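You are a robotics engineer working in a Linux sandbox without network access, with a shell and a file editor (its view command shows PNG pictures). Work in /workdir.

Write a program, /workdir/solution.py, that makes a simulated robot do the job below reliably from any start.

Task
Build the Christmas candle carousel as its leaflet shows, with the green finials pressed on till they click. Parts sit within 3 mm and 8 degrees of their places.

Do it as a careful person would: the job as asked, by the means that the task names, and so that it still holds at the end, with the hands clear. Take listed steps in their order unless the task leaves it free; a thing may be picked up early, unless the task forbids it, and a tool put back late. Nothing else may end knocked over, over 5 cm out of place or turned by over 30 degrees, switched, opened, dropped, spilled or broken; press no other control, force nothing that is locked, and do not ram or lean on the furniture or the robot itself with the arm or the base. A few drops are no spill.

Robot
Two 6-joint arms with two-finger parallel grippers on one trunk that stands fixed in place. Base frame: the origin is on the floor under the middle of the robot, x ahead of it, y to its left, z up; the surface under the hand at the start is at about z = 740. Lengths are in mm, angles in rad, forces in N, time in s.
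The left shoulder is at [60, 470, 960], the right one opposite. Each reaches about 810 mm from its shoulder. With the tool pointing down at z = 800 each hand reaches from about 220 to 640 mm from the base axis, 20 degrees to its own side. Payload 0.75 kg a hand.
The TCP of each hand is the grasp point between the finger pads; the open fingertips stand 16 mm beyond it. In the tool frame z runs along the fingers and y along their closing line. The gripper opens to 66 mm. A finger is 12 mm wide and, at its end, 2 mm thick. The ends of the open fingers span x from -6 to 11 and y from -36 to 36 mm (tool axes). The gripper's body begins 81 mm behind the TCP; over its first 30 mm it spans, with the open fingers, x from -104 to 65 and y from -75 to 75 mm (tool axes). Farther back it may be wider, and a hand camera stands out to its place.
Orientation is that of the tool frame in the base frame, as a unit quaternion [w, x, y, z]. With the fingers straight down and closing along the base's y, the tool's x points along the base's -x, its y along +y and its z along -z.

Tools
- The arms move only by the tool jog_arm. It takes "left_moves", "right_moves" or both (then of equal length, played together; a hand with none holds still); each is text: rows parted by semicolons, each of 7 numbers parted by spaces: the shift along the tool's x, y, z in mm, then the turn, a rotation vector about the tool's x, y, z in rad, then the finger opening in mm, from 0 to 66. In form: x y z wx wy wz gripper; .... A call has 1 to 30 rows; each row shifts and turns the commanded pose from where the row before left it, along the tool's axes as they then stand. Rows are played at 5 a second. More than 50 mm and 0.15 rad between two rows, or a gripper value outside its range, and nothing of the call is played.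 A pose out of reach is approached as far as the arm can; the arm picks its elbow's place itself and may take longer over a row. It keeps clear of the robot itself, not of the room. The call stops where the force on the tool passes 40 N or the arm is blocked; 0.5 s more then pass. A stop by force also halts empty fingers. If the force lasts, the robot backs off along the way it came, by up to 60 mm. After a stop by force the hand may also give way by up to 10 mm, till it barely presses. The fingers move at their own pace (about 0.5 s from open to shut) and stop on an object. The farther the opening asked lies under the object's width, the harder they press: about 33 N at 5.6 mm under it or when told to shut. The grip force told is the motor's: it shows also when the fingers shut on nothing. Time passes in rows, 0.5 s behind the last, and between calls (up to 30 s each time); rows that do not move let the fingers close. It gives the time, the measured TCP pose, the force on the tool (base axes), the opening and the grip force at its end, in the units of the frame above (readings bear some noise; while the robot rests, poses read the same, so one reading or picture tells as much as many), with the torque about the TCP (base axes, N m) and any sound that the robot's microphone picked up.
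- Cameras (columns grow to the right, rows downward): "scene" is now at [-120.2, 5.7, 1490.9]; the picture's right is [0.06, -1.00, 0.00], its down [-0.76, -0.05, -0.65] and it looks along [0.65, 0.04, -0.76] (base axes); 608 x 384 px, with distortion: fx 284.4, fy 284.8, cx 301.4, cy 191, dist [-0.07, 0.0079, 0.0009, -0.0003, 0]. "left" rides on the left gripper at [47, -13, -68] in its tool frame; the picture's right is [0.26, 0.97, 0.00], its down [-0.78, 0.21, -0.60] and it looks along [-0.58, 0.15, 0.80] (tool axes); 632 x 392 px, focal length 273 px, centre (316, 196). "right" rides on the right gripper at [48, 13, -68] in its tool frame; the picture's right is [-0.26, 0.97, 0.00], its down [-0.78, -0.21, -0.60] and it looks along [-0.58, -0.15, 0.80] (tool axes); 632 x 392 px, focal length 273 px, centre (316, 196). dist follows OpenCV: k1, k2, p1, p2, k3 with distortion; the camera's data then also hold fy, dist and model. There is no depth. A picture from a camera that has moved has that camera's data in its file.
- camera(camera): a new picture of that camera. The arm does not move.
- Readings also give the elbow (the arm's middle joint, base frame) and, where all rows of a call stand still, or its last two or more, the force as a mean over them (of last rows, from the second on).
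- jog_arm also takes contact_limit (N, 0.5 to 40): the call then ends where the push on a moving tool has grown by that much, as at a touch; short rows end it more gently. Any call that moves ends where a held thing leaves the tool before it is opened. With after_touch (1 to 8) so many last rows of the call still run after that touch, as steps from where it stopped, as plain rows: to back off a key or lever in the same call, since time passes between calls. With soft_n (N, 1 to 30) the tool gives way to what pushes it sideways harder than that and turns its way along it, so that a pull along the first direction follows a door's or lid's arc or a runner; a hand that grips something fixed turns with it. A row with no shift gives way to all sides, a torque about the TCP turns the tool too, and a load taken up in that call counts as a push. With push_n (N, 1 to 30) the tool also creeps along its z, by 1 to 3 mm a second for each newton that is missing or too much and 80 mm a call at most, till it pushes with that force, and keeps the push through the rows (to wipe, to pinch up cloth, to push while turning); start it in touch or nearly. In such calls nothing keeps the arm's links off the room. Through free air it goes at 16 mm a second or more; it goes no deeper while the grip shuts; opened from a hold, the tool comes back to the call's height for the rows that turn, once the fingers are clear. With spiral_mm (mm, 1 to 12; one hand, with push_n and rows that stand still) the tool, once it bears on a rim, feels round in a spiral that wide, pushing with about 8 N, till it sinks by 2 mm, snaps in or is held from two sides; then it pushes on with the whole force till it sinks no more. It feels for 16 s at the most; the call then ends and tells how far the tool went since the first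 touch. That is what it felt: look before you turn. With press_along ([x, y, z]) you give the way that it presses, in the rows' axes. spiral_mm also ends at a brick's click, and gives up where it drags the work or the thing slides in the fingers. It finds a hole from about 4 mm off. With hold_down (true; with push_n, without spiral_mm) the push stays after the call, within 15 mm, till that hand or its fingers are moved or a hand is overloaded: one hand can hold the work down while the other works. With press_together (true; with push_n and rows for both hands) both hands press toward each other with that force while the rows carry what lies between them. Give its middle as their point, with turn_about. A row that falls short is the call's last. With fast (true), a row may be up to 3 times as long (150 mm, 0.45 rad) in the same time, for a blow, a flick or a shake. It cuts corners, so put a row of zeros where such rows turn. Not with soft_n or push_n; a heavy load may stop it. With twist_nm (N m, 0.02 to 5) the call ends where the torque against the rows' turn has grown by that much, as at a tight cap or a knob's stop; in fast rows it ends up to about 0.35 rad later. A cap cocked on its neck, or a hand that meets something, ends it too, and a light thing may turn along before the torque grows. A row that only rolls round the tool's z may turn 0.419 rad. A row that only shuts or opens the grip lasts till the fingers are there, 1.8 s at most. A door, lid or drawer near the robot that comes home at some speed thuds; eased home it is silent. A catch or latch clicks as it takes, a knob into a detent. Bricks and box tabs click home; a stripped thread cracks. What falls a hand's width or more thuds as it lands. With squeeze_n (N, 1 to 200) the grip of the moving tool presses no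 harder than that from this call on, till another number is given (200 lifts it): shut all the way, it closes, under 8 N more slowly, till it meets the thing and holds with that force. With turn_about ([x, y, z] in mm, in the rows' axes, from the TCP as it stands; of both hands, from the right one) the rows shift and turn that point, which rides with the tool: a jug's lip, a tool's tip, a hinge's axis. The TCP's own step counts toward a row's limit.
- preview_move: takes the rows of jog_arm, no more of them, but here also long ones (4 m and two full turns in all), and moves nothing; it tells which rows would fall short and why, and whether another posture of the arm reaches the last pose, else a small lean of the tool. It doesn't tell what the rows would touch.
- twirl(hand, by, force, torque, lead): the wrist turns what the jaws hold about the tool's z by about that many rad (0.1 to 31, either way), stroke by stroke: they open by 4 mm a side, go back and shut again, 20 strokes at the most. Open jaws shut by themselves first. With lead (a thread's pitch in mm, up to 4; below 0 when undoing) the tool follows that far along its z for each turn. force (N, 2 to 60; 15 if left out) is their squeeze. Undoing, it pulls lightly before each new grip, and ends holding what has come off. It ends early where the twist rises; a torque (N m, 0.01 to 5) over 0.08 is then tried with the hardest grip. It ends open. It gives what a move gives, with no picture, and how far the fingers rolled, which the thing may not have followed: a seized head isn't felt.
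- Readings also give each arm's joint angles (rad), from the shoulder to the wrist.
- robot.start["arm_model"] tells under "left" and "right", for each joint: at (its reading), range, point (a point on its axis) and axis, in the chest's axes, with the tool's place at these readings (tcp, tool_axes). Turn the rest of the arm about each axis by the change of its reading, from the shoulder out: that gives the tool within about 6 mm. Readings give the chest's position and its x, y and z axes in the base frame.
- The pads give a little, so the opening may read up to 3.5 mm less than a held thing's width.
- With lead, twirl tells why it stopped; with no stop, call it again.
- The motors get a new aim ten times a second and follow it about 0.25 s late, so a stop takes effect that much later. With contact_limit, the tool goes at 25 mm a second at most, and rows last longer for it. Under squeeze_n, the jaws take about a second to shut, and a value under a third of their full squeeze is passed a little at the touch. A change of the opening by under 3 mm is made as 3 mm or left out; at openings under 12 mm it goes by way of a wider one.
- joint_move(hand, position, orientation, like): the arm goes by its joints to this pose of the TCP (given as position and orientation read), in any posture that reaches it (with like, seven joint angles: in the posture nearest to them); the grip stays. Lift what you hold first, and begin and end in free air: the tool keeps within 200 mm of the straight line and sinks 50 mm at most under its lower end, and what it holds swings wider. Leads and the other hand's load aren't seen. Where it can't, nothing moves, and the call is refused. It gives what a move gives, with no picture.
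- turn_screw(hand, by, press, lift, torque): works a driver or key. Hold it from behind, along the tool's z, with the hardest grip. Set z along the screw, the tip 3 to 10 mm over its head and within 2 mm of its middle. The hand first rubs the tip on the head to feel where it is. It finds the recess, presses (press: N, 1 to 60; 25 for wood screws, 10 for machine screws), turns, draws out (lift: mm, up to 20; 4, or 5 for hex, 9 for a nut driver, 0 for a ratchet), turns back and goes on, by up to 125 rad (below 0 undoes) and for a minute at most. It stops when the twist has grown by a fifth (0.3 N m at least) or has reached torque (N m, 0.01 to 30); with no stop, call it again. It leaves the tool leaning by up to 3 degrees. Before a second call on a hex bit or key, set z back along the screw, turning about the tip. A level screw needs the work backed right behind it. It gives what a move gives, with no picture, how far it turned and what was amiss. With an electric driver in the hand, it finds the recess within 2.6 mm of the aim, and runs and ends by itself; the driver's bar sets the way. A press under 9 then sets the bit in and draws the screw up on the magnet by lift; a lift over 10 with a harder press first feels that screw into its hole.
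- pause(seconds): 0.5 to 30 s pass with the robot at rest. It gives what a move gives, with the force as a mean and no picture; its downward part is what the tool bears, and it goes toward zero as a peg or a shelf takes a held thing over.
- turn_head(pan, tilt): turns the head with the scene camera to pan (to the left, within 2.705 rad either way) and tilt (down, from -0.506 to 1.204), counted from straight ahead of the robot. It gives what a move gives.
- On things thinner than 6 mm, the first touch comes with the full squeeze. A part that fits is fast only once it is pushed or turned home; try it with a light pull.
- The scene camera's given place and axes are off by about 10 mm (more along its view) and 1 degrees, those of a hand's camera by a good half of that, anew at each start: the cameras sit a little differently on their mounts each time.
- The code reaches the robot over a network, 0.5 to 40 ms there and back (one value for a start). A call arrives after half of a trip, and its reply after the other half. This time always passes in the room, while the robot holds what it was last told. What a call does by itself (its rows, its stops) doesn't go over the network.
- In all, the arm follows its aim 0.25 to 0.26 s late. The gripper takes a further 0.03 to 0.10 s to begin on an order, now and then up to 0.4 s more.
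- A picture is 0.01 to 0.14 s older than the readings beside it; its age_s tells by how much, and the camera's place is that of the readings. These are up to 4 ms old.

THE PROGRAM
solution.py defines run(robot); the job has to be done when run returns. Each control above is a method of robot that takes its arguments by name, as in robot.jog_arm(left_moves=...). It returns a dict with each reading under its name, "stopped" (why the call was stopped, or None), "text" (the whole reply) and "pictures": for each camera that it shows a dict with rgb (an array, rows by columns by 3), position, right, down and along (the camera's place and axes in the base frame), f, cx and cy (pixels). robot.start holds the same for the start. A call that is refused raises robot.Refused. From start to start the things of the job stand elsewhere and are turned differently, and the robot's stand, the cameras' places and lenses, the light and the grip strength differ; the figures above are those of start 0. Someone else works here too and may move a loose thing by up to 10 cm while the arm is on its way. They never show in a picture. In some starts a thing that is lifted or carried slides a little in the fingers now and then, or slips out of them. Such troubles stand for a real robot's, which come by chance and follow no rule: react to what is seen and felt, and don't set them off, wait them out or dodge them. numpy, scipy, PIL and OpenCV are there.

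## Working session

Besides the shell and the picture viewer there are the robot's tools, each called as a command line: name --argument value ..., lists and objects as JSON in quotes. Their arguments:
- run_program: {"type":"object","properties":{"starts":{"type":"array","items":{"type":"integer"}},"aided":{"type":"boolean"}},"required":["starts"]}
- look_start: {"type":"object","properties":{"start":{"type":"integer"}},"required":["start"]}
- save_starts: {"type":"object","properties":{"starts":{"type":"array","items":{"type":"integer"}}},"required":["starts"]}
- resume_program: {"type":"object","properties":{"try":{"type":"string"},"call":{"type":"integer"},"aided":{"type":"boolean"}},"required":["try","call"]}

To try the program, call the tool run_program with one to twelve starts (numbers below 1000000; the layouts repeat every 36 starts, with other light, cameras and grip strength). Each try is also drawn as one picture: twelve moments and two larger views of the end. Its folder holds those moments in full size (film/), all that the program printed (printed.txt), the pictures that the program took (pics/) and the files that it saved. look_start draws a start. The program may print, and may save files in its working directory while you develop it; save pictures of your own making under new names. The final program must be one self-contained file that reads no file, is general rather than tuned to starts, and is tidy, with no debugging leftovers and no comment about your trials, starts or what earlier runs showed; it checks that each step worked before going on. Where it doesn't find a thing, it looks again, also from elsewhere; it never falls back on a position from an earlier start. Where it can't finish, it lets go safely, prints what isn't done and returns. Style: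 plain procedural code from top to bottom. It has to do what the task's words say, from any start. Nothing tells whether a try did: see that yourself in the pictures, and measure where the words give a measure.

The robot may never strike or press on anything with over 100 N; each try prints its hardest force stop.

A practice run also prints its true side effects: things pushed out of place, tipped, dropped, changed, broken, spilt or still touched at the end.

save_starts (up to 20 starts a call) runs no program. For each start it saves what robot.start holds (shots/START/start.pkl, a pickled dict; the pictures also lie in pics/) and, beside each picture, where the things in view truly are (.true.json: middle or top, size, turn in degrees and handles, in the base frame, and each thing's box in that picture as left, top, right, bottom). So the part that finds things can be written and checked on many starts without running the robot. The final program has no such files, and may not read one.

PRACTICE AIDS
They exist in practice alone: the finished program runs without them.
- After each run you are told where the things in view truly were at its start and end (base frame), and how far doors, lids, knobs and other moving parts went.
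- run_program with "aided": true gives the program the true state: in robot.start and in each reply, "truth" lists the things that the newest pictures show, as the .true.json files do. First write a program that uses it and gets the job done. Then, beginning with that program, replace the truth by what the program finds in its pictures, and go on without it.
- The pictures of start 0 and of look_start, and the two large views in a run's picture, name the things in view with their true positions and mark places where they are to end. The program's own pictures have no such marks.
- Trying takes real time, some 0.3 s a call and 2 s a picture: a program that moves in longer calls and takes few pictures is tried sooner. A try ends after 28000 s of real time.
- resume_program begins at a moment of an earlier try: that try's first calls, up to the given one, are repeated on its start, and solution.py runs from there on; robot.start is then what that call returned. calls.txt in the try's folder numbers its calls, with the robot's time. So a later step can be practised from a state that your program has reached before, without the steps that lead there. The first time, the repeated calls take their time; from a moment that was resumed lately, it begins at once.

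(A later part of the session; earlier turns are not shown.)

```bash
cd /workdir && cat src/j_plan.py
```

```text
# ---------------------------------------------------------------- choosing grasps and ways

def handling(gates, period, sides, ends=None):
    """How a kind of part is handled. The gates are the heights over its seat at which it meets a hole or pin, and
    it fits again after a turn by the period. It is taken by its sides at (height, half width, how far the TCP stays
    short of its axis, least, best and most degrees between fingers and axis, cost) or else by its ends."""
    grasps = [(rise(height) @ ry(-np.radians(tilt)), short, 2 * radius, cost + abs(tilt - best) / 120)
              for height, radius, short, least, best, most, cost in sides for tilt in np.arange(least, most + 1, 7.5)]
    if ends:
        grasps += [(rise(ends / 2) @ rx(a), 12, ends, 2.0) for a in (-np.pi / 2, np.pi / 2)]
    places, short, widths, costs = map(np.array, zip(*grasps))
    return dict(gates=gates, period=period, widths=widths, costs=costs,
                grasps=places @ POINTING_DOWN @ shift([-PAD_X, 0, 0]) @ rise(-short))


ANY_TURN, TURNS, BACK_OFF, STAGE_COST = 1e-6, 48, 45.0, 1.5
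FAILED_HOLDS = []
HANDLING = dict(
    platform=handling([11], 2 * np.pi / 3, [(62, 6.85, 6, 30, 35, 70, 0), (40, 6.85, 6, 37.5, 45, 60, 0.1)]),
    singer=handling([9.4], ANY_TURN, [(18, 8.9, 6, -60, 25, 75, 0), (18, 8.9, 10.5, -120, 25, 150, 0.3),
                                      (8, 9.2, 10.5, 60, 90, 180, 0.8), (46, 5.6, 11, -90, 25, 120, 1.2)], 50),
    pillar=handling([11], ANY_TURN, [(88, 8.4, 5, -60, 20, 90, 0), (78, 8.3, 11, 45, 60, 120, 0.8)]),
    cross=handling([56.4, 17.5], np.pi / 2, [(16.5, 12.5, 10, -45, 0, 45, 0)]),
    finial=handling([10], ANY_TURN, [(7.5, 8.3, 10, -60, 0, 75, 0), (8, 8.3, 12, -120, 0, 180, 0.3)], 24),
    candle=handling([12.5], ANY_TURN, [(55, 7, 8, -60, 20, 90, 0), (45, 7, 12, 45, 60, 120, 0.8)]),
    rotor=handling([15], np.pi / 4, [(26, 8.9, 10, -45, 0, 45, 0)]),
    cup=handling([], 2 * np.pi, [(8, 10.2, 12, -30, 0, 30, 0)]))


def facing(T, like, period):
    """The pose T, turned about its axis by so many periods that it is most like the other."""
    D = inverse(T) @ like
    a = np.arctan2(D[1, 0] - D[0, 1], D[0, 0] + D[1, 1])
    return T @ rz(a - wrap(a, period))


def seats(kind):
    """Where the parts of a kind belong."""
    base, platform, gates = the('base'), the('platform'), HANDLING[kind]['gates']
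    if kind == 'platform':
        leftward = heading(apply(inverse(world(base)), ARMS[0]['shoulder']))
        return [node(rise(38.2) @ rz(leftward - wrap(leftward, np.pi / 6)), None, base, gates=gates)]
    if kind == 'cross':
        return [node(rise(131.6) @ rz(np.pi / 4), None, base, gates=gates)]
    if kind == 'finial':
        return [node(rise(119), None, pillar, gates=gates) for pillar in every('pillar')]
    parent, places, height = dict(singer=(platform, PEGS, 0), pillar=(base, SOCKETS, 20.1), candle=(base, CUPS, 19),
                                  rotor=(platform, [(0, 0)], 136))[kind]
    return [node(shift([x, y, height]), None, parent, gates=gates) for x, y in places]


def free_seats(kind):
    """The empty seats, the farthest from the rack's side first."""
    taken = [world(part) for part in every(kind) if part['seated']]
    free = [seat for seat in seats(kind) if all(length((T - world(seat))[:3, 3]) > 12 for T in taken)]
    return sorted(free, key=lambda seat: -length(world(seat)[:3, 3] - ARMS[0]['shoulder']))


def offset(part, place):
    """Shift and tilt of a part from a place."""
    return between(facing(world(place), world(part), HANDLING[part['kind']]['period']), world(part))


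def sits(part, place):
    off = offset(part, place)
    return length(off[:3]) < 2.7 and length(off[3:5]) < 0.12


def headroom(place):
    """How far above a place a part is clear of it."""
    return max(place.get('gates', []) + [12]) + 16


def holds(part, place, ignored=()):
    """All ways to hold a part at a place: costs and openings by arm, bend of the wrist, turn and grasp."""
    about, T = HANDLING[part['kind']], world(place)
    for arm in ARMS:
        if arm['held'] is part:
            about = dict(about, grasps=inverse(part['T'])[None], widths=np.array([part['width']]), costs=np.zeros(1))
    if about['period'] == ANY_TURN and lean(T) > 0.2:
        T = T @ rz(heading(T[2]))
    at = T @ rz(around(TURNS))[:, None] @ about['grasps']
    path = np.array([at, at @ rise(-0.3 * BACK_OFF), at @ rise(-BACK_OFF),
                     rise(0.4 * headroom(place)) @ at, rise(headroom(place)) @ at])
    if place is part and lean(T) > 0.2:
        path = rise(np.clip(sunk(part), -1, 5)) @ path
    things = obstacles(part, *ignored)
    tried = sum(1.5 * np.exp(-(((at - failed) * [2, 2, 2, 0.05]) ** 2).sum((2, 3))) for failed in FAILED_HOLDS)
    costs, openings = np.full((2, 2, 2) + at.shape[:2], np.inf)
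    for a, b in np.ndindex(2, 2):
        q = joints_for(ARMS[a], path, 1 - 2 * b)
        cost = strain(ARMS[a], q).max(0) + about['costs'] + tried + 0.3 * b
        turn, grasp = np.nonzero((cost < 6) & (np.abs(q - q[0]).max((0, 3)) < 0.7) & (at[..., 2, 2] < -0.05))
        for gap in (2.5, 4.5, 8) if len(turn) else ():
            width = about['widths'][grasp] + 2 * gap
            clear = room(ARMS[a], q[0, turn, grasp], width, things)
            few = clear > 0.6
            clear[few] = np.minimum(clear[few], room(ARMS[a], q[1:, turn[few], grasp[few]], width[few], things).min(0))
            total = np.where(clear > 0.6, cost[turn, grasp] + 2.5 / np.maximum(clear, 0.6) + 2 / gap - 0.5, np.inf)
            better = total < costs[a, b, turn, grasp]
            costs[a, b, turn[better], grasp[better]] = total[better]
            openings[a, b, turn[better], grasp[better]] = width[better]
    steps = max(round(about['period'] / (2 * np.pi) * TURNS), 1)
    alike = costs.reshape(2, -1, steps, len(about['grasps']))
    return dict(part=part, place=place, tools=at, widths=about['widths'], openings=openings, alike=alike,
                least=alike.min(1))


def best_hold(table, a, step, grasp):
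    """The best of the holds for this arm and grasp that have the part turned by this step within its period."""
    b, turn = divmod(table['alike'][a, :, step, grasp].argmin() * table['least'].shape[1] + step, TURNS)
    dbg('hold', table['part']['kind'], ARMS[a]['name'], 'at', world(table['place'])[:3, 3].round(), 'lean %.0f' % np.degrees(lean(world(table['place']))), 'grasp', grasp, 'alpha %.0f' % np.degrees(angle(-table['tools'][turn, grasp][:3, 2], world(table['place'])[:3, 2])), 'bent', 1 - 2 * b, 'open', table['openings'][a, b, turn, grasp], 'cost', table['least'][a, step, grasp])
    return dict(place=table['place'], tool=table['tools'][turn, grasp], bent=1 - 2 * b,
                width=table['widths'][grasp], opening=table['openings'][a, b, turn, grasp])


def carry_between(start, end):
    """The best way to take a part from one place to another: the arm, and a hold for each end."""
    choice = np.unravel_index((start['least'] + end['least']).argmin(), start['least'].shape)
    return ARMS[choice[0]], best_hold(start, *choice), best_hold(end, *choice)


def stages(part):
    """Places where a part can be put down for a new grasp or for the other hand."""
    kind = part['kind']
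    if kind == 'platform':
        return [part['home']] if 'home' in part else []
    if kind == 'pillar' or kind == 'candle' and not free_seats('finial'):
        cups = [dict(cup, T=cup['T'] @ rise(1.5 * (kind == 'pillar')), gates=HANDLING[kind]['gates'])
                for cup in seats('candle')]
        return [cup for cup in cups if distances(apply(world(cup), [0, 0, 35]), resting(part)) > 8]
    corners = np.concatenate([apply(world(the(flat)), SHAPES[flat]['lines'][:, :3]) for flat in ('rack', 'board')])
    edges = ConvexHull(corners[:, :2]).equations
    places = grid(range(280, 600, 12), range(-300, 520, 12), [0])
    places = places[(places[:, :2] @ edges[:, :2].T + edges[:, 2]).max(1) < -15]
    places[:, 2] = floor_under(places)
    even = (floor_under(places[:, None] + np.c_[ring(32, 12), np.zeros(12)]) == places[:, 2:]).all(1)
    places = places[even & (distances(places, every('base')) > 40)]
    free = distances(places + [0, 0, 10], resting(part, *flat_things()) + SURROUNDINGS[1:], 110)
    merit = np.where(free > 45, free - 0.12 * length(places - heart(the('base'))), -np.inf)
    lying = [rz(a) @ ry(KINDS[kind]['tilts'][1]) for a in around(4)] if kind in ('singer', 'finial') else []
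    found = []
    while np.isfinite(merit.max(initial=-np.inf)) and len(found) < 6 * (1 + len(lying)):
        best = places[merit.argmax()]
        merit[length(places - best) < 85] = -np.inf
        found += [node(standing_on(kind, shift(best) @ stance, best[2]), gates=[]) for stance in [np.eye(4)] + lying]
    return found


def link_costs(starts, ends):
    return np.array([[(start['least'] + end['least']).min() for end in ends] for start in starts])


def stage_holds(part, away_from, by):
    """The holds at all stages for a part that are this far from those things."""
    taken = np.array([world(thing)[:3, 3] for thing in away_from])
    return [holds(make_thing(part['kind'], None), place) for place in stages(part)
            if length(taken - world(place)[:3, 3]).min() > by]


def plan(parts, seat):
    """The next carry on the best way of one of the parts to the seat, or None if there is no way."""
    nearest = min(parts, key=lambda part: length((world(part) - world(seat))[:3, 3]))
    starts, ends, rest = [holds(part, part) for part in parts], [holds(nearest, seat)], np.zeros(1)
    if link_costs(starts, ends).min() > 2 * STAGE_COST:
        ends += stage_holds(min(starts, key=lambda start: start['least'].min())['part'], parts, 45)
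        onward, rest = link_costs(ends, ends) + STAGE_COST, np.r_[0, np.full(len(ends) - 1, np.inf)]
        for _ in range(3):
            rest = np.minimum(rest, (onward + rest).min(1))
    total = link_costs(starts, ends) + rest
    first, second = np.unravel_index(total.argmin(), total.shape)
    dbg('plan', parts[0]['kind'], 'total', total.min(1), 'direct', total[:, 0], 'pick', np.array([s['least'].min() for s in starts]), 'seat', ends[0]['least'].min((1, 2)))
    return carry_between(starts[first], ends[second]) if np.isfinite(total.min()) else None


def plan_aside(parts, away_from):
    """The easiest carry of one of the parts to a stage away from those things, or None."""
    starts = [holds(part, part) for part in parts]
    pairs = [(start, end) for start in starts for end in stage_holds(start['part'], away_from, 100)]
    costs = [link_costs([start], [end]).min() + lean(world(end['place'])) for start, end in pairs]
    return carry_between(*pairs[np.argmin(costs)]) if np.isfinite(min(costs, default=np.inf)) else None


def plan_clearing(part):
    """A carry that takes a loose neighbour out of the way to a part, or None if that is of no use."""
    gap = lambda other: length((heart(other) - heart(part))[:2])
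    near = sorted((other for other in resting(part) if other['kind'] in ('pillar', 'candle', 'singer', 'finial')
                   and not other['seated'] and gap(other) < 130), key=gap)[:6]
    groups = [group for count in range(4) for group in combinations(near, count)]
    group = min(groups, key=lambda group: holds(part, part, group)['least'].min() + 2 * len(group))
    dbg('clearing', [(other['kind'], heart(other).round()) for other in group])
    return plan_aside(group, [part])


def plan_held(arm, places):
    """A hold that puts the held part on one of the places, the earlier ones preferred."""
    a = int(arm is ARMS[1])
    tables = [holds(arm['held'], place) for place in places]
    costs = [table['least'][a, 0, 0] + STAGE_COST * (k > 0) for k, table in enumerate(tables)]
    if np.isinf(min(costs, default=np.inf)):
        raise Trouble('there is no place for the %s' % arm['held']['kind'])
    return best_hold(tables[np.argmin(costs)], a, 0, 0)
```

```bash
cd /workdir && cat src/k_skills.py src/z_main.py
```

```text
# ---------------------------------------------------------------- taking and setting parts

def approach(arm, hold):
    """Brings the open fingers round the part, checking on the way that it is where it was seen."""
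    part, views = hold['place'], []
    period, seen = HANDLING[part['kind']]['period'], world(part)
    watched = the('base') if part['kind'] == 'cup' else part
    park(other_arm(arm))
    grip(arm, hold['opening'])
    travel(arm, joints_for(arm, hold['tool'] @ rise(-BACK_OFF), hold['bent']))
    watched['sure'] = False
    for short in (20, 0):
        jog(arm, np.zeros((1, 6)))
        views.append(look(arm))
        fit(views, [watched], [loosely(watched, 1.2, 0.8, 0.02, 0.02)], backdrop(), (8, 5, 3, 2))
        pose = facing(world(part), seen, period)
        dbg('approach', part['kind'], support(views[-1:], watched), between(seen, pose))
        dbg_draw('approach', views[-1:], [watched])
        if support(views[-1:], watched) < 0.3 or length((pose - seen)[:3, 3]) > 4:
            back_off(arm, 25 - short)
            raise Trouble('the %s is not where it was' % part['kind'])
        miss = settle(arm, pose @ inverse(seen) @ hold['tool'] @ rise(-short), 4.0)
    if miss > 3.5:
        back_off(arm)
        raise Trouble('the fingers did not get round the %s' % part['kind'])


def back_off(arm, by=BACK_OFF):
    glide(arm, tool_at(arm, arm['q']) @ rise(-by))


def check_grip(arm):
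    part = arm['held']
    if arm['width'] < 4 or arm['width'] > part['width'] + 5:
        raise Trouble('the %s is not in the fingers' % part['kind'])


def pick(arm, hold):
    part = hold['place']
    approach(arm, hold)
    grip(arm, 0)
    part.setdefault('home', node(world(part), gates=HANDLING[part['kind']]['gates']))
    hang(part, node(tool_at(arm, arm['q'])), world(part))
    arm['held'] = part
    part.update(seated=False, width=hold['width'])
    dbg('gripped', arm['width'], hold['width'], part['T'][:3, 3])
    check_grip(arm)
    glide(arm, rise(headroom(part)) @ tool_at(arm, arm['q']), 5.0)
    check_grip(arm)


def post_watcher(arm, hold):
    """Sends the other hand to watch the place from the side; tells whether there was room for it."""
    at, place = hold['tool'], hold['place']
    stops = joints_for(arm, np.array([at, at @ rise(-BACK_OFF), rise(headroom(place) + 20) @ at]), hold['bent'])
    others = [bulk for q in stops for bulk in arm_bulk(arm, q)]
    middle = apply(world(place), arm['held']['shape']['middle'])
    nearest = 110 + arm['held']['shape']['reach']
    sideways = heading(middle - (at @ arm['mount'])[:3, 3]) + np.array([-1.57, 1.57])
    try:
        travel(other_arm(arm), viewpoint(other_arm(arm), middle, nearest + np.array([0, 35, 70, 110, 160]), 0.5, sideways,
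                                         others, [place['parent']], apply(world(place), [(0, 0, 12), (0, 0, 30)])))
    except Trouble:
        return False
    grip(other_arm(arm), 66)
    return True


def carousel():
    return [thing for thing in THINGS if among(the('base'), lineage(thing))]


def measure(arms, part, place):
    """Fits the part and the place where it is to go to new pictures from these arms, the working one first."""
    views = [look(arm) for arm in arms]
    tools = [view['parent'] for view in views]
    free = [(tool, TOOL_DOUBT) for tool in tools] + [loosely(the('base'), 2, 0.1, 0.001, 0.02)]
    free += [loosely(thing, 0.6, 0.4, 0.006, 0.1) for thing in carousel()
             if thing is not part and thing['kind'] in ('platform', 'pillar', 'cross')]
    if arms[0]['held'] is part:
        grip_point = part['T'][:3, :3].T @ np.cross(np.eye(3), part['T'][:3, 3] - [PAD_X, 0, 8]).T
        axes = np.block([[part['T'][:3, :3].T, grip_point], [np.zeros((3, 3)), part['T'][:3, :3].T]])
        free.append((part, axes @ np.diag(np.square([2, 1, 2, 0.03, 0.08, 0.03])) @ axes.T))
    else:
        free.append(loosely(part, 2, 2, 0.04, 0.1))
    before = part['T']
    fit(views, [part, tools[0]] + [thing for thing in carousel() if thing is not part], free, backdrop(), (9, 6, 4, 3, 2))
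    arms[0]['trim'] = tools[0]['T'] @ inverse(tool_at(arms[0], arms[0]['q'])) @ arms[0]['trim']
    dbg('measure', part['kind'], part['share'], 'base', the('base')['share'], 'shift', between(before, part['T']), 'off', offset(part, place), 'F', arms[0]['force'])
    dbg_draw('measure', views, [part] + carousel())
    return views


def feed(arms, part, place):
    """Lowers the held part onto its place, lining it up before each gate."""
    arm = arms[0]
    for _ in range(8 + 10 * len(place['gates'])):
        check_grip(arm)
        measure(arms, part, place)
        goal = facing(world(place), world(part), HANDLING[part['kind']]['period'])
        seated = goal @ inverse(part['T'])
        off = (world(part) - goal)[:3, 3]
        gate = max([gate for gate in place['gates'] if off[2] > gate - 2.5], default=0)
        if not gate and (place['gates'] or off[2] < 11):
            glide(arm, rise(-1) @ seated, 2.5)
            dbg('down', (tool_at(arm, arm['q']) - seated)[:3, 3], arm['force'])
            return goal
        if off[2] < gate + 1:
            glide(arm, rise(4) @ tool_at(arm, arm['q']), 3.0)
            glide(arm, rise(gate + 8) @ seated, 3.0)
        elif off[2] > gate + 11 or length(off[:2]) > 2.5:
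            glide(arm, rise(gate + 5.5) @ seated, 3.0)
        else:
            heights = np.linspace(off[2] - 0.5, max(gate - 7, 1), 8)
            follow(arm, joints_for(arm, rise(heights) @ seated, wrist_bent(arm, arm['q'])))
    raise Trouble('the %s does not go in' % part['kind'])


def set_down(arm, hold):
    """Carries the held part to its place and feeds it in, and looks whether it rests there."""
    part, place = arm['held'], hold['place']
    travel(arm, joints_for(arm, rise(headroom(place)) @ hold['tool'], hold['bent']))
    arms = [arm] + [other_arm(arm)] * post_watcher(arm, hold)
    goal = feed(arms, part, place)
    if part['kind'] == 'finial' and place['gates']:
        press(arm, part)
    let_go(arm, hold['opening'], place['parent'], goal)
    views = measure(arms, part, place)
    part['sure'] = support(views, part) > 0.3 and sits(part, place)
    dbg('RESULT', part['kind'], part['sure'], support(views, part), offset(part, place))
    if not part['sure'] and place['gates']:
        raise Trouble('the %s does not sit right' % part['kind'])


def let_go(arm, opening, parent, T):
    hang(arm['held'], parent, T)
    arm['held'] = None
    grip(arm, opening)
    back_off(arm)


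def press(arm, part):
    for push in (8, 16, 24):
        reply = jog(arm, np.zeros((8, 6)), push_n=push, press_along=(-tool_at(arm, arm['q'])[2, :3]).tolist())
        dbg('press', push, (tool_at(arm, arm['q']) @ part['T'])[:3, 3], arm['force'], reply['text'][-400:])
        if 'click' in reply['text']:
            break
# ---------------------------------------------------------------- the job

STEPS = ('platform', 'singer', 'pillar', 'cross', 'finial', 'candle', 'rotor')


def find_base(reach, spins):
    """Looks for the base from above and from the side; returns the views."""
    base = the('base')
    views = [view_of(heart(base), (240, 280, 330, 400), slope, ignored=carousel()) for slope in (1.3, 0.7)]
    if not track(views, base, reach, spins):
        raise Trouble('the base is not to be found')
    return views


def turn_base():
    """Turns the base a little and draws it nearer by its front cup, or the hand could not get at the far cup."""
    base = the('base')
    if 'goal' not in base:
        turn = np.clip(wrap(np.radians(24) - heading(base['T'][:3, 0]), np.pi / 2), -0.42, 0.42)
        moves = np.array([(-way * np.cos(a), way * np.sin(a), 0) for way, a in grid((0, 20, 36), np.arange(-0.9, 1, 0.15))])
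        passed = base['T'][:3, 3] + [0, 0, 9] + np.multiply.outer((0.3, 0.6, 1), moves)
        gaps = distances(passed, resting(base)).min(0) - 104.6
        base['goal'] = shift(moves[np.argmin(moves[:, 0] - 8 * np.minimum(gaps, 6) - 0.2 * gaps)]) @ base['T'] @ rz(turn)
    cups = [node(shift([x, y, 18.3]), None, base, kind='cup') for x, y in CUPS]
    for _ in range(3):
        off = between(base['goal'], base['T'])
        dbg('base off', off)
        if length(off[:2]) < 9 and abs(off[5]) < 0.07:
            return
        table = holds(*[min(cups, key=lambda cup: world(cup)[0, 3])] * 2)
        arm, hold, _ = carry_between(table, table)
        approach(arm, hold)
        grip(arm, 0)
        aim = goal = base['goal'] @ inverse(base['T']) @ tool_at(arm, arm['q'])
        for _ in range(3):
            glide(arm, aim, 4.0)
            miss = between(tool_at(arm, arm['q']), goal)
            dbg('  turn miss', miss)
            aim = aim @ twist(np.r_[np.clip(0.6 * miss[:2], -3, 3), 0, np.clip(miss[3:], -0.15, 0.15)])
        grip(arm, hold['opening'] + 8)
        back_off(arm)
        base['T'] = base['goal']
        find_base(45, np.arange(-0.45, 0.2, 0.05))


def carry(arm, take, put):
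    """Takes a part from one place to another. A hold at which this fails is shunned from then on."""
    FAILED_HOLDS.append(take['tool'])
    pick(arm, take)
    FAILED_HOLDS[-1] = put['tool']
    set_down(arm, put)
    FAILED_HOLDS.pop()


def loose_parts(kind):
    """The parts of a kind that are yet to be set, all of them seen closely."""
    for _ in range(8):
        hunt([kind], heart(the('base')), [])
        doubtful = [part for part in every(kind) if not part['sure']]
        if not doubtful:
            return [part for part in every(kind) if not part['seated']]
        examine(doubtful[0])
    raise Trouble('a %s is not to be seen clearly' % kind)


def hemmed_in_finials():
    """The finials so near the base that the hands could not get at them once the pillars stand."""
    if all(distances(heart(finial), every('base')) > 90 for finial in every('finial')):
        return []
    finials = loose_parts('finial')
    SURROUNDINGS.append(node(the('base')['T'], make_shape(bulk=posts(SOCKETS, 13, 0, 165) + posts([(0, 0)], 60, 0, 165))))
    hemmed_in = [finial for finial in finials if holds(finial, finial, every('pillar'))['least'].min() > 3]
    SURROUNDINGS.pop()
    return [finial for finial in hemmed_in if distances(heart(finial), every('base')) < 90]


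def advance(kind):
    """Makes one carry that brings a part of this kind nearer to its seat."""
    if kind == 'pillar' and len(free_seats(kind)) == 4:
        aside = plan_aside(hemmed_in_finials(), seats('pillar'))
        if aside:
            return carry(*aside)
    parts, seat = loose_parts(kind), free_seats(kind)[0]
    chosen = plan(parts, seat) or next(filter(None, map(plan_clearing, parts)), None)
    if chosen is None:
        for part in parts:
            part['sure'] = False
        raise Trouble('there is no way to set a %s' % kind)
    arm, take, put = chosen
    carry(arm, take, put)
    take['place']['seated'] = put['place'] is seat


def inspect():
    """Looks whether the parts that were set still sit; tells whether all do."""
    views, intact = find_base(12, (0,)), True
    for part in [part for part in THINGS if part['seated']]:
        dbg('inspect', part['kind'], support(views, part))
        if support(views, part) < 0.3:
            examine(part)
            part['seated'] = among(part, THINGS) and any(sits(part, seat) for seat in seats(part['kind']))
            intact &= part['seated']
    return intact


def free_hands():
    """Puts down what a hand still holds, notes what it has lost, and draws both hands back."""
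    for arm in ARMS:
        part = arm['held']
        if part is not None and arm['width'] < 4:
            fallen = tool_at(arm, arm['q']) @ part['T']
            hang(part, None, standing_on(part['kind'], fallen, floor_under(fallen[:3, 3])))
            arm['held'] = None
        elif part is not None:
            glide(arm, rise(headroom(part['home'])) @ tool_at(arm, arm['q']), 4.0)
            park(other_arm(arm))
            set_down(arm, plan_held(arm, stages(part)))
    for arm in ARMS:
        park(arm)


def undone():
    return [kind for kind in STEPS if sum(part['seated'] for part in every(kind)) < KINDS[kind]['count']]


def build(robot):
    """Works through the leaflet's steps; after any trouble it frees the hands and looks the work over."""
    troubles, upset = 0, False
    for number in range(70):
        dbg_save('s%d' % number)
        try:
            if upset or not undone():
                free_hands()
                upset = False
                if inspect() and not undone():
                    return
            elif undone()[0] == 'platform':
                turn_base()
            if undone():
                advance(undone()[0])
        except (Trouble, robot.Refused) as trouble:
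            dbg('TROUBLE', trouble)
            troubles, upset = troubles + 1, True
            if troubles > 4:
                raise


def run(robot):
    survey(robot)
    dbg_save('found')
    build(robot)
    for arm in ARMS:
        park(arm)
```

```bash
cd /workdir && cat src/c_vision.py src/g_look.py
```

```text
# ---------------------------------------------------------------- fitting shapes to pictures

EDGE_NOISE = 1.3


def edge_signs():
    """For two colours: the rgb weights that grow from the first to the second, or zeros if none do."""
    signs = np.zeros((7, 7, 3), np.float32)
    for others, colour, sign in (([WOOD, YELLOW, GREEN, PALE, BLACK, UNKNOWN], RED, (1.5, -2.5, 0.5)),
                                 ([WOOD, YELLOW, PALE, UNKNOWN], GREEN, (-2.4, 2.0, -0.8)),
                                 ([PALE], WOOD, (1.5, 0.3, -2.0)), ([PALE], YELLOW, (1.0, 0.3, -2.2)),
                                 ([WOOD, PALE, UNKNOWN], BLACK, (-0.7, -0.7, -0.7))):
        signs[others, colour], signs[colour, others] = sign, np.negative(sign)
    return signs


EDGE_SIGN = edge_signs()


def node(T, shape=None, parent=None, **more):
    """A thing or a camera: its pose T counts from its parent's."""
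    return dict(T=T, shape=shape, parent=parent, **more)


def world(item):
    return item['T'] if item['parent'] is None else world(item['parent']) @ item['T']


def hang(item, parent, T):
    """Gives the item this parent and this pose in the room."""
    item.update(parent=parent, T=T if parent is None else inverse(world(parent)) @ T)


def among(item, items):
    return any(item is other for other in items)


def lineage(item):
    return [] if item is None else [item] + lineage(item['parent'])


def project(view, points):
    """Pixels of points given in the camera's axes."""
    return points[..., :2] / np.maximum(points[..., 2:], 1.0) * view['f'] + view['centre']


def sight(view, pixels):
    """Directions, in the camera's axes, in which pixels look."""
    flat = (np.asarray(pixels, float) - view['centre']) / view['f']
    return unit(np.concatenate([flat, np.ones(flat.shape[:-1] + (1,))], -1))


def lookup(image, pixels, outside=0):
    """Values of an image at a 2-d array of pixels."""
    return cv2.remap(image, pixels.astype(np.float32), None, cv2.INTER_LINEAR,
                     borderMode=cv2.BORDER_CONSTANT, borderValue=(outside,) * 4)


def cast(shape, eye, rays):
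    """Distance and colour of what rays from the eye meet first, all in the shape's axes."""
    depth = np.full(len(rays), np.inf)
    colour = np.full(len(rays), UNKNOWN)
    if len(shape['cones']):
        x, y, r0, z0, r1, z1, paint = shape['cones'].T
        middle = np.c_[x, y, (z0 + z1) / 2] - eye
        reach = np.maximum(r0, r1) ** 2 + (z1 - z0) ** 2 / 4
        i, j = np.nonzero((middle ** 2).sum(1) - (rays @ middle.T) ** 2 < reach)
        d, slope = rays[i], ((r1 - r0) / (z1 - z0))[j]
        ex, ey, er = eye[0] - x[j], eye[1] - y[j], r0[j] + slope * (eye[2] - z0[j])
        a = d[:, 0] ** 2 + d[:, 1] ** 2 - (slope * d[:, 2]) ** 2 + 1e-14
        b = ex * d[:, 0] + ey * d[:, 1] - er * slope * d[:, 2]
        square = b * b - a * (ex * ex + ey * ey - er * er)
        t = (np.sqrt(np.abs(square)) * [[-1], [1]] - b) / a
        share = (eye[2] + t * d[:, 2] - z0[j]) / (z1 - z0)[j]
        t = np.where((square > 0) & (share >= 0) & (share <= 1) & (t > 0), t, np.inf).min(0)
        order = np.argsort(-t)[np.isinf(t).sum():]
        depth[i[order]], colour[i[order]] = t[order], paint[j[order]]
    for planes, paint in shape['blocks']:
        rate = rays @ planes[:, :3].T + 1e-12
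        t = -(planes[:, :3] @ eye + planes[:, 3]) / rate
        enter, leave = np.where(rate < 0, t, -np.inf).max(1), np.where(rate > 0, t, np.inf).min(1)
        hit = (enter < leave) & (enter > 0) & (enter < depth)
        depth[hit], colour[hit] = enter[hit], paint
    return depth, colour


def cast_all(view, things, rays):
    """Distance, colour and number of the thing that each of a camera's rays meets first."""
    depth = np.full(len(rays), np.inf)
    colour, owner = np.full(len(rays), UNKNOWN), np.full(len(rays), -1)
    camera = world(view)
    for number, thing in enumerate(things):
        T = inverse(world(thing)) @ camera
        local = rays @ T[:3, :3].T
        middle = thing['shape']['middle'] - T[:3, 3]
        near = np.nonzero(middle @ middle - (local @ middle) ** 2 < thing['shape']['reach'] ** 2)[0]
        if len(near):
            t, paint = cast(thing['shape'], T[:3, 3], local[near])
            first = t < depth[near]
            depth[near[first]], colour[near[first]], owner[near[first]] = t[first], paint[first], number
    return depth, colour, owner


def spread(counts):
    """For runs of the given lengths: each member's run, and its place from 0 to 1 in that run."""
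    run = np.repeat(np.arange(len(counts)), counts)
    return run, (np.arange(len(run)) - (np.cumsum(counts) - counts)[run] + 0.5) / counts[run]


def outline(shape, eye, spacing):
    """Points and tangents on all lines of a shape that may show as edges from the eye."""
    lines = shape['lines']
    if len(shape['cones']):
        x, y, r0, z0, r1, z1 = shape['cones'].T[:6]
        cosine = (r0 + (r1 - r0) / (z1 - z0) * (eye[2] - z0)) / (np.hypot(eye[0] - x, eye[1] - y) + 1e-9)
        grazed = (np.abs(cosine) < 1) & (z1 > z0 + 0.1)
        for sign in (-1, 1):
            a = np.arctan2(eye[1] - y, eye[0] - x) + sign * np.arccos(np.clip(cosine, -1, 1))
            c, s = np.cos(a), np.sin(a)
            lines = np.r_[lines, np.c_[x + r0 * c, y + r0 * s, z0, x + r1 * c, y + r1 * s, z1][grazed]]
    span = lines[:, 3:] - lines[:, :3]
    run, share = spread(np.round(np.linalg.norm(span, axis=1) / spacing).astype(int))
    points, tangents = lines[run, :3] + span[run] * share[:, None], unit(span[run])
    run, share = spread(np.round(2 * np.pi * shape['rims'][:, 2] / spacing).astype(int))
    x, y, r, z, out0, up0, out1, up1, sharp = shape['rims'][run].T
    c, s = np.cos(2 * np.pi * share), np.sin(2 * np.pi * share)
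    out, up = (eye[0] - x) * c + (eye[1] - y) * s - r, eye[2] - z
    front0, front1 = out0 * out + up0 * up > 0, out1 * out + up1 * up > 0
    shows = np.where(sharp > 0, front0 | front1, front0 != front1)
    return (np.r_[points, np.c_[x + r * c, y + r * s, z][shows]],
            np.r_[tangents, np.c_[-s, c, 0 * c][shows]])


def edges_of(view, thing, scene, gap=3.0):
    """The edge points of a thing that a view should show, with the colours on both sides."""
    T = inverse(world(view)) @ world(thing)
    eye = inverse(T)[:3, 3]
    distance = max(np.linalg.norm(thing['shape']['middle'] - eye), 70)
    local, tangents = outline(thing['shape'], eye, gap * distance / view['f'])
    points = apply(T, local)
    pixels = project(view, points)
    keep = (points[:, 2] > 25) & in_sight(view, pixels)
    local, points, pixels = local[keep], points[keep], pixels[keep]
    normals = unit(project(view, points + tangents[keep] @ T[:3, :3].T * 0.05) - pixels)[:, ::-1] * [1, -1]
    depth, colour, owner = cast_all(view, scene, sight(view, np.r_[pixels - normals, pixels + normals]))
    distance = np.linalg.norm(points, axis=1)
    behind, colour = depth.reshape(2, -1) - distance, colour.reshape(2, -1)
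    own = owner.reshape(2, -1) == [other is thing for other in scene].index(True)
    slack = 3 + distance / 60
    keep = (behind.min(0) > -slack) & (own & (np.abs(behind) < slack)).any(0)
    crease = (colour[0] == colour[1]) & (behind.max(0) < slack)
    return dict(local=local[keep], normals=normals[keep], colours=colour.T[keep], crease=crease[keep])


def value_at(image, pixels):
    places = np.clip(pixels + 0.5, 0, np.array(image.shape[::-1]) - 1).astype(int)
    return image[places[..., 1], places[..., 0]]


def in_sight(view, pixels):
    return value_at(view['free'], pixels)


def edge_strength(change, colours):
    """How well colour changes across edges (edges by places by rgb) agree with the expected colours."""
    size = np.linalg.norm(change, axis=-1)
    expected = EDGE_SIGN[colours[:, 0], colours[:, 1]]
    signed = np.einsum('npc,nc->np', change, expected)
    return np.where(expected.any(1)[:, None], np.clip(signed, 0, size), size)


def find_edges(view, edges, pixels, reach):
    """How far along its normal each edge point's match lies, and how distinct it is."""
    steps = np.arange(-reach - 1, reach + 1.01, 0.5)
    places = pixels[:, None] + edges['normals'][:, None] * steps[:, None]
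    profile = cv2.remap(view['smooth'], places.astype(np.float32), None, cv2.INTER_CUBIC)
    change = (profile[:, 2:] - profile[:, :-2]) / (profile.mean((1, 2), keepdims=True) + 25)
    strength = edge_strength(change, edges['colours'])
    before, here, after = strength[:, :-2], strength[:, 1:-1], strength[:, 2:]
    steps = steps[2:-2]
    merit = np.where((here >= before) & (here > after), np.sqrt(here) * np.exp(-0.7 * (steps / reach) ** 2), 0)
    best = (np.arange(len(pixels)), merit.argmax(1))
    bend = np.minimum(before[best] - 2 * here[best] + after[best], -1e-9)
    offset = steps[best[1]] + np.clip(0.25 * (before[best] - after[best]) / bend, -0.25, 0.25)
    return offset, np.clip((here[best] - 0.03) / 0.12, 0, 1) * (merit[best] > 0)


def fit(views, things, free, scene=(), reaches=(6, 4, 3, 2, 2)):
    """Moves the free nodes, given as (node, spread of shift and turn in its own axes), till
    the edges of the things lie on those in the views. Notes in each thing which share of
    its edges was found, and returns the covariance of the free poses."""
    scene = list(things) + [other for other in scene if not among(other, things)]
    priors = [item['T'].copy() for item, _ in free]
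    stiffness = np.zeros((6 * len(free),) * 2)
    for k, (_, sigma) in enumerate(free):
        sigma = np.asarray(sigma, float)
        stiffness[6 * k:6 * k + 6, 6 * k:6 * k + 6] = np.linalg.inv(sigma if sigma.ndim == 2 else np.diag(sigma ** 2))
    normal = stiffness
    for reach in reaches:
        matches = []
        for view in views:
            for thing in things:
                edges = edges_of(view, thing, scene, 4.0 if reach > 3 else 2.5)
                if len(edges['local']):
                    pixels = project(view, apply(inverse(world(view)) @ world(thing), edges['local']))
                    offset, weight = find_edges(view, edges, pixels, reach)
                    matches.append((view, thing, edges, (pixels * edges['normals']).sum(1) + offset, weight))
        for softness in (0.6, 0.35, 0.25):
            for thing in things:
                thing.update(edge_count=0, edge_hits=0.0, share=0.0)
            normal = stiffness.copy()
            pull = -stiffness @ np.concatenate([between(prior, item['T']) for prior, (item, _) in zip(priors, free)])
            for view, thing, edges, found, weight in matches:
                to_camera = inverse(world(view))
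                points = apply(to_camera @ world(thing), edges['local'])
                n = edges['normals']
                miss = found - (project(view, points) * n).sum(1)
                slope = np.c_[n, -(n * points[:, :2]).sum(1) / points[:, 2]] * view['f'] / points[:, 2:]
                rows = np.zeros((len(n), len(pull)))
                for k, (item, _) in enumerate(free):
                    sign = among(item, lineage(thing)) - among(item, lineage(view))
                    if sign:
                        T = to_camera @ world(item)
                        rows[:, 6 * k:6 * k + 3] = sign * slope @ T[:3, :3]
                        rows[:, 6 * k + 3:6 * k + 6] = sign * np.cross(points - T[:3, 3], slope) @ T[:3, :3]
                worth = np.where(edges['crease'], 0.4, 1.0)
                trust = worth * weight / (1 + (miss / (softness * reach)) ** 2) / EDGE_NOISE ** 2
                normal += rows.T @ (rows * trust[:, None])
                pull += rows.T @ (trust * miss)
                thing['edge_count'] += worth.sum()
                thing['edge_hits'] += (worth * np.minimum(2 * weight, 1) * (np.abs(miss) < 1)).sum()
                thing['share'] = thing['edge_hits'] / thing['edge_count']
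            step = np.linalg.solve(normal, pull)
            for k, (item, _) in enumerate(free):
                item['T'] = item['T'] @ twist(step[6 * k:6 * k + 6])
    return np.linalg.inv(normal)


def edge_scores(view, edges, pixels):
    """Mean distinctness of edges at other places (edges by places by 2)."""
    n = edges['normals'].astype(np.float32)[:, None]
    change = lookup(view['across'], pixels) * n[..., :1] + lookup(view['downward'], pixels) * n[..., 1:]
    worth = np.where(edges['crease'], 0.4, 1.0)
    return worth @ np.minimum(edge_strength(change, edges['colours']) / 0.12, 1) / worth.sum()


def colour_bits(image):
    """For each pixel, one bit for every colour that it may be."""
    hue, strength, light = np.moveaxis(cv2.cvtColor(image + 2, cv2.COLOR_RGB2HSV), -1, 0)
    tinted = strength * light > 7
    masks = {RED: tinted & (np.abs(wrap(hue + 5, 360)) < 18) & (strength > 0.24),
             GREEN: tinted & (np.abs(hue - 127) < 51) & (strength > 0.18),
             BLACK: (light < 40) | (light < 85) & (strength < 0.35),
             YELLOW: (np.abs(hue - 42) < 11) & (strength > 0.62),
             WOOD: tinted & (np.abs(hue - 33) < 18) & (strength > 0.21),
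             PALE: (strength < 0.4) & (light > 35)}
    return sum(mask.astype(np.uint8) << colour for colour, mask in masks.items())


def make_view(rgb, f, centre, T, parent=None):
    """A picture with its camera, prepared for the search for edges."""
    image = rgb.astype(np.float32)
    smooth, soft = cv2.GaussianBlur(image, (0, 0), 0.7), cv2.GaussianBlur(image, (0, 0), 1.2)
    level = cv2.GaussianBlur(image.mean(2), (0, 0), 3)[..., None] + 25
    free = np.zeros(rgb.shape[:2], bool)
    free[4:-4, 4:-4] = True
    return node(T, None, parent, f=f, centre=np.array(centre, float), free=free, smooth=smooth,
                colours=colour_bits(smooth), across=cv2.Sobel(soft, cv2.CV_32F, 1, 0) / 8 / level,
                downward=cv2.Sobel(soft, cv2.CV_32F, 0, 1) / 8 / level)
# ---------------------------------------------------------------- looking

def table_tint(view):
    """The camera's colour cast, from the grey table."""
    pixels = project(view, apply(inverse(world(view)), grid(range(260, 660, 10), range(-420, 420, 10), [TABLE_TOP])))
    colours = lookup(view['smooth'], pixels[in_sight(view, pixels)][None])[0]
    colours = colours[colours[:, 1] > 0.5 * np.percentile(colours[:, 1], 90)]
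    colours = colours / colours.mean(1, keepdims=True)
    return np.median(colours[colours[:, 2] >= np.percentile(colours[:, 2], 92) - 0.06], 0)


def look_from_head(robot):
    picture = robot.camera(camera='scene')['pictures']['scene']
    lens = np.array([[picture['f'], 0, picture['cx']], [0, picture.get('fy', picture['f']), picture['cy']], [0, 0, 1]])
    ideal = lens.copy()
    ideal[1, 1] = picture['f']
    T = shift(picture['position'])
    T[:3, :3] = Rotation.from_matrix(np.c_[picture['right'], picture['down'], picture['along']]).as_matrix()
    rgb = cv2.undistort(picture['rgb'], lens, np.array(picture.get('dist', np.zeros(5))), None, ideal)
    optics = picture['f'], (picture['cx'] - 0.5, picture['cy'] - 0.5), T
    rgb = rgb / table_tint(make_view(rgb, *optics))
    view = make_view(rgb, *optics)
    dbg_view(view, rgb, None)
    return view


def look(arm, masked=True):
    """A picture of the hand's camera. Its parent is the tool, on which a held thing then hangs too."""
    picture = arm['robot'].camera(camera=arm['name'])['pictures'][arm['name']]
    tool = node(tool_at(arm, arm['q']), finger_shape(arm['width']))
    rgb = picture['rgb'] / arm['tint']
    view = make_view(rgb, picture['f'], (picture['cx'] - 0.5, picture['cy'] - 0.5), arm['mount'], tool)
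    if arm['held'] is not None:
        arm['held']['parent'] = tool
    if masked:
        view['free'] &= ~covered_by(view, [tool], 3)
    dbg_view(view, rgb, arm)
    return view


def outlooks(arm, target, ranges, banks=(0,)):
    """Places of the hand's camera that have the target in the free middle of the picture, with joints and ranges."""
    eye = arm['mount'][:3, 3]
    spin, tilt, bank, distance, bent = grid(around(24), np.arange(-0.52, 0.95, 0.17), banks, ranges, (1, -1)).T
    poses = (shift(target) @ rz(spin) @ ry(-tilt) @ rx(bank) @ POINTING_DOWN
             @ shift(-eye - np.outer(distance, unit([0, 0, 55] - eye))))
    return apply(poses, eye), joints_for(arm, poses, bent), distance


def viewpoint(arm, target, ranges, slope, azimuth=None, others=(), ignored=(), sights=None):
    """Joint readings from which the hand's camera sees the target from one of the ranges, looking down by about this
    slope and, if given, along about one of these azimuths. The others are further things to keep clear of, and the
    ignored ones do not count as hiding the sights."""
    eyes, q, distance = outlooks(arm, target, ranges)
    gaze = unit(target - eyes)
    cost = (strain(arm, q, steering=False) + 4 * (np.arcsin(-gaze[:, 2]) - slope) ** 2
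            + np.abs(distance - ranges[0]) / 80 + 0.1 * np.abs(q - arm['q']).sum(1))
    if azimuth is not None:
        cost += 2 * (wrap(heading(gaze)[:, None] - np.ravel(azimuth)) ** 2).min(1)
    few = np.argsort(cost)[:min(400, np.isfinite(cost).sum())]
    if len(few):
        gap = room(arm, q[few], 66, obstacles() + (list(others) or arm_bulk(other_arm(arm))), None, 12)
        cost = cost[few] + np.where(gap < 7, np.inf, 0.15 * (12 - gap))
        for aim in [target] if sights is None else sights:
            line = aim + np.linspace(0.08, 0.9, 32)[:, None, None] * (eyes[few] - aim)
            cost += 0.5 * (6 - distances(line, obstacles(*ignored) + list(others), 6).min(0))
        if np.isfinite(cost.min()):
            return q[few[cost.argmin()]]
    raise Trouble('the %s hand has no view of the place' % arm['name'])


def look_at(arm, target, ranges, slope, azimuth=None, **more):
    travel(arm, viewpoint(arm, target, ranges, slope, azimuth, **more))
    grip(arm, 66)
    return look(arm)


def view_of(target, ranges, slope, **more):
    """A view of the target from the hand that gets there more easily."""
    near, far = sorted(ARMS, key=lambda arm: length(arm['shoulder'] - target))
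    try:
        park(far)
        return look_at(near, target, ranges, slope, **more)
    except Trouble:
        park(near)
        return look_at(far, target, ranges, slope, **more)
```

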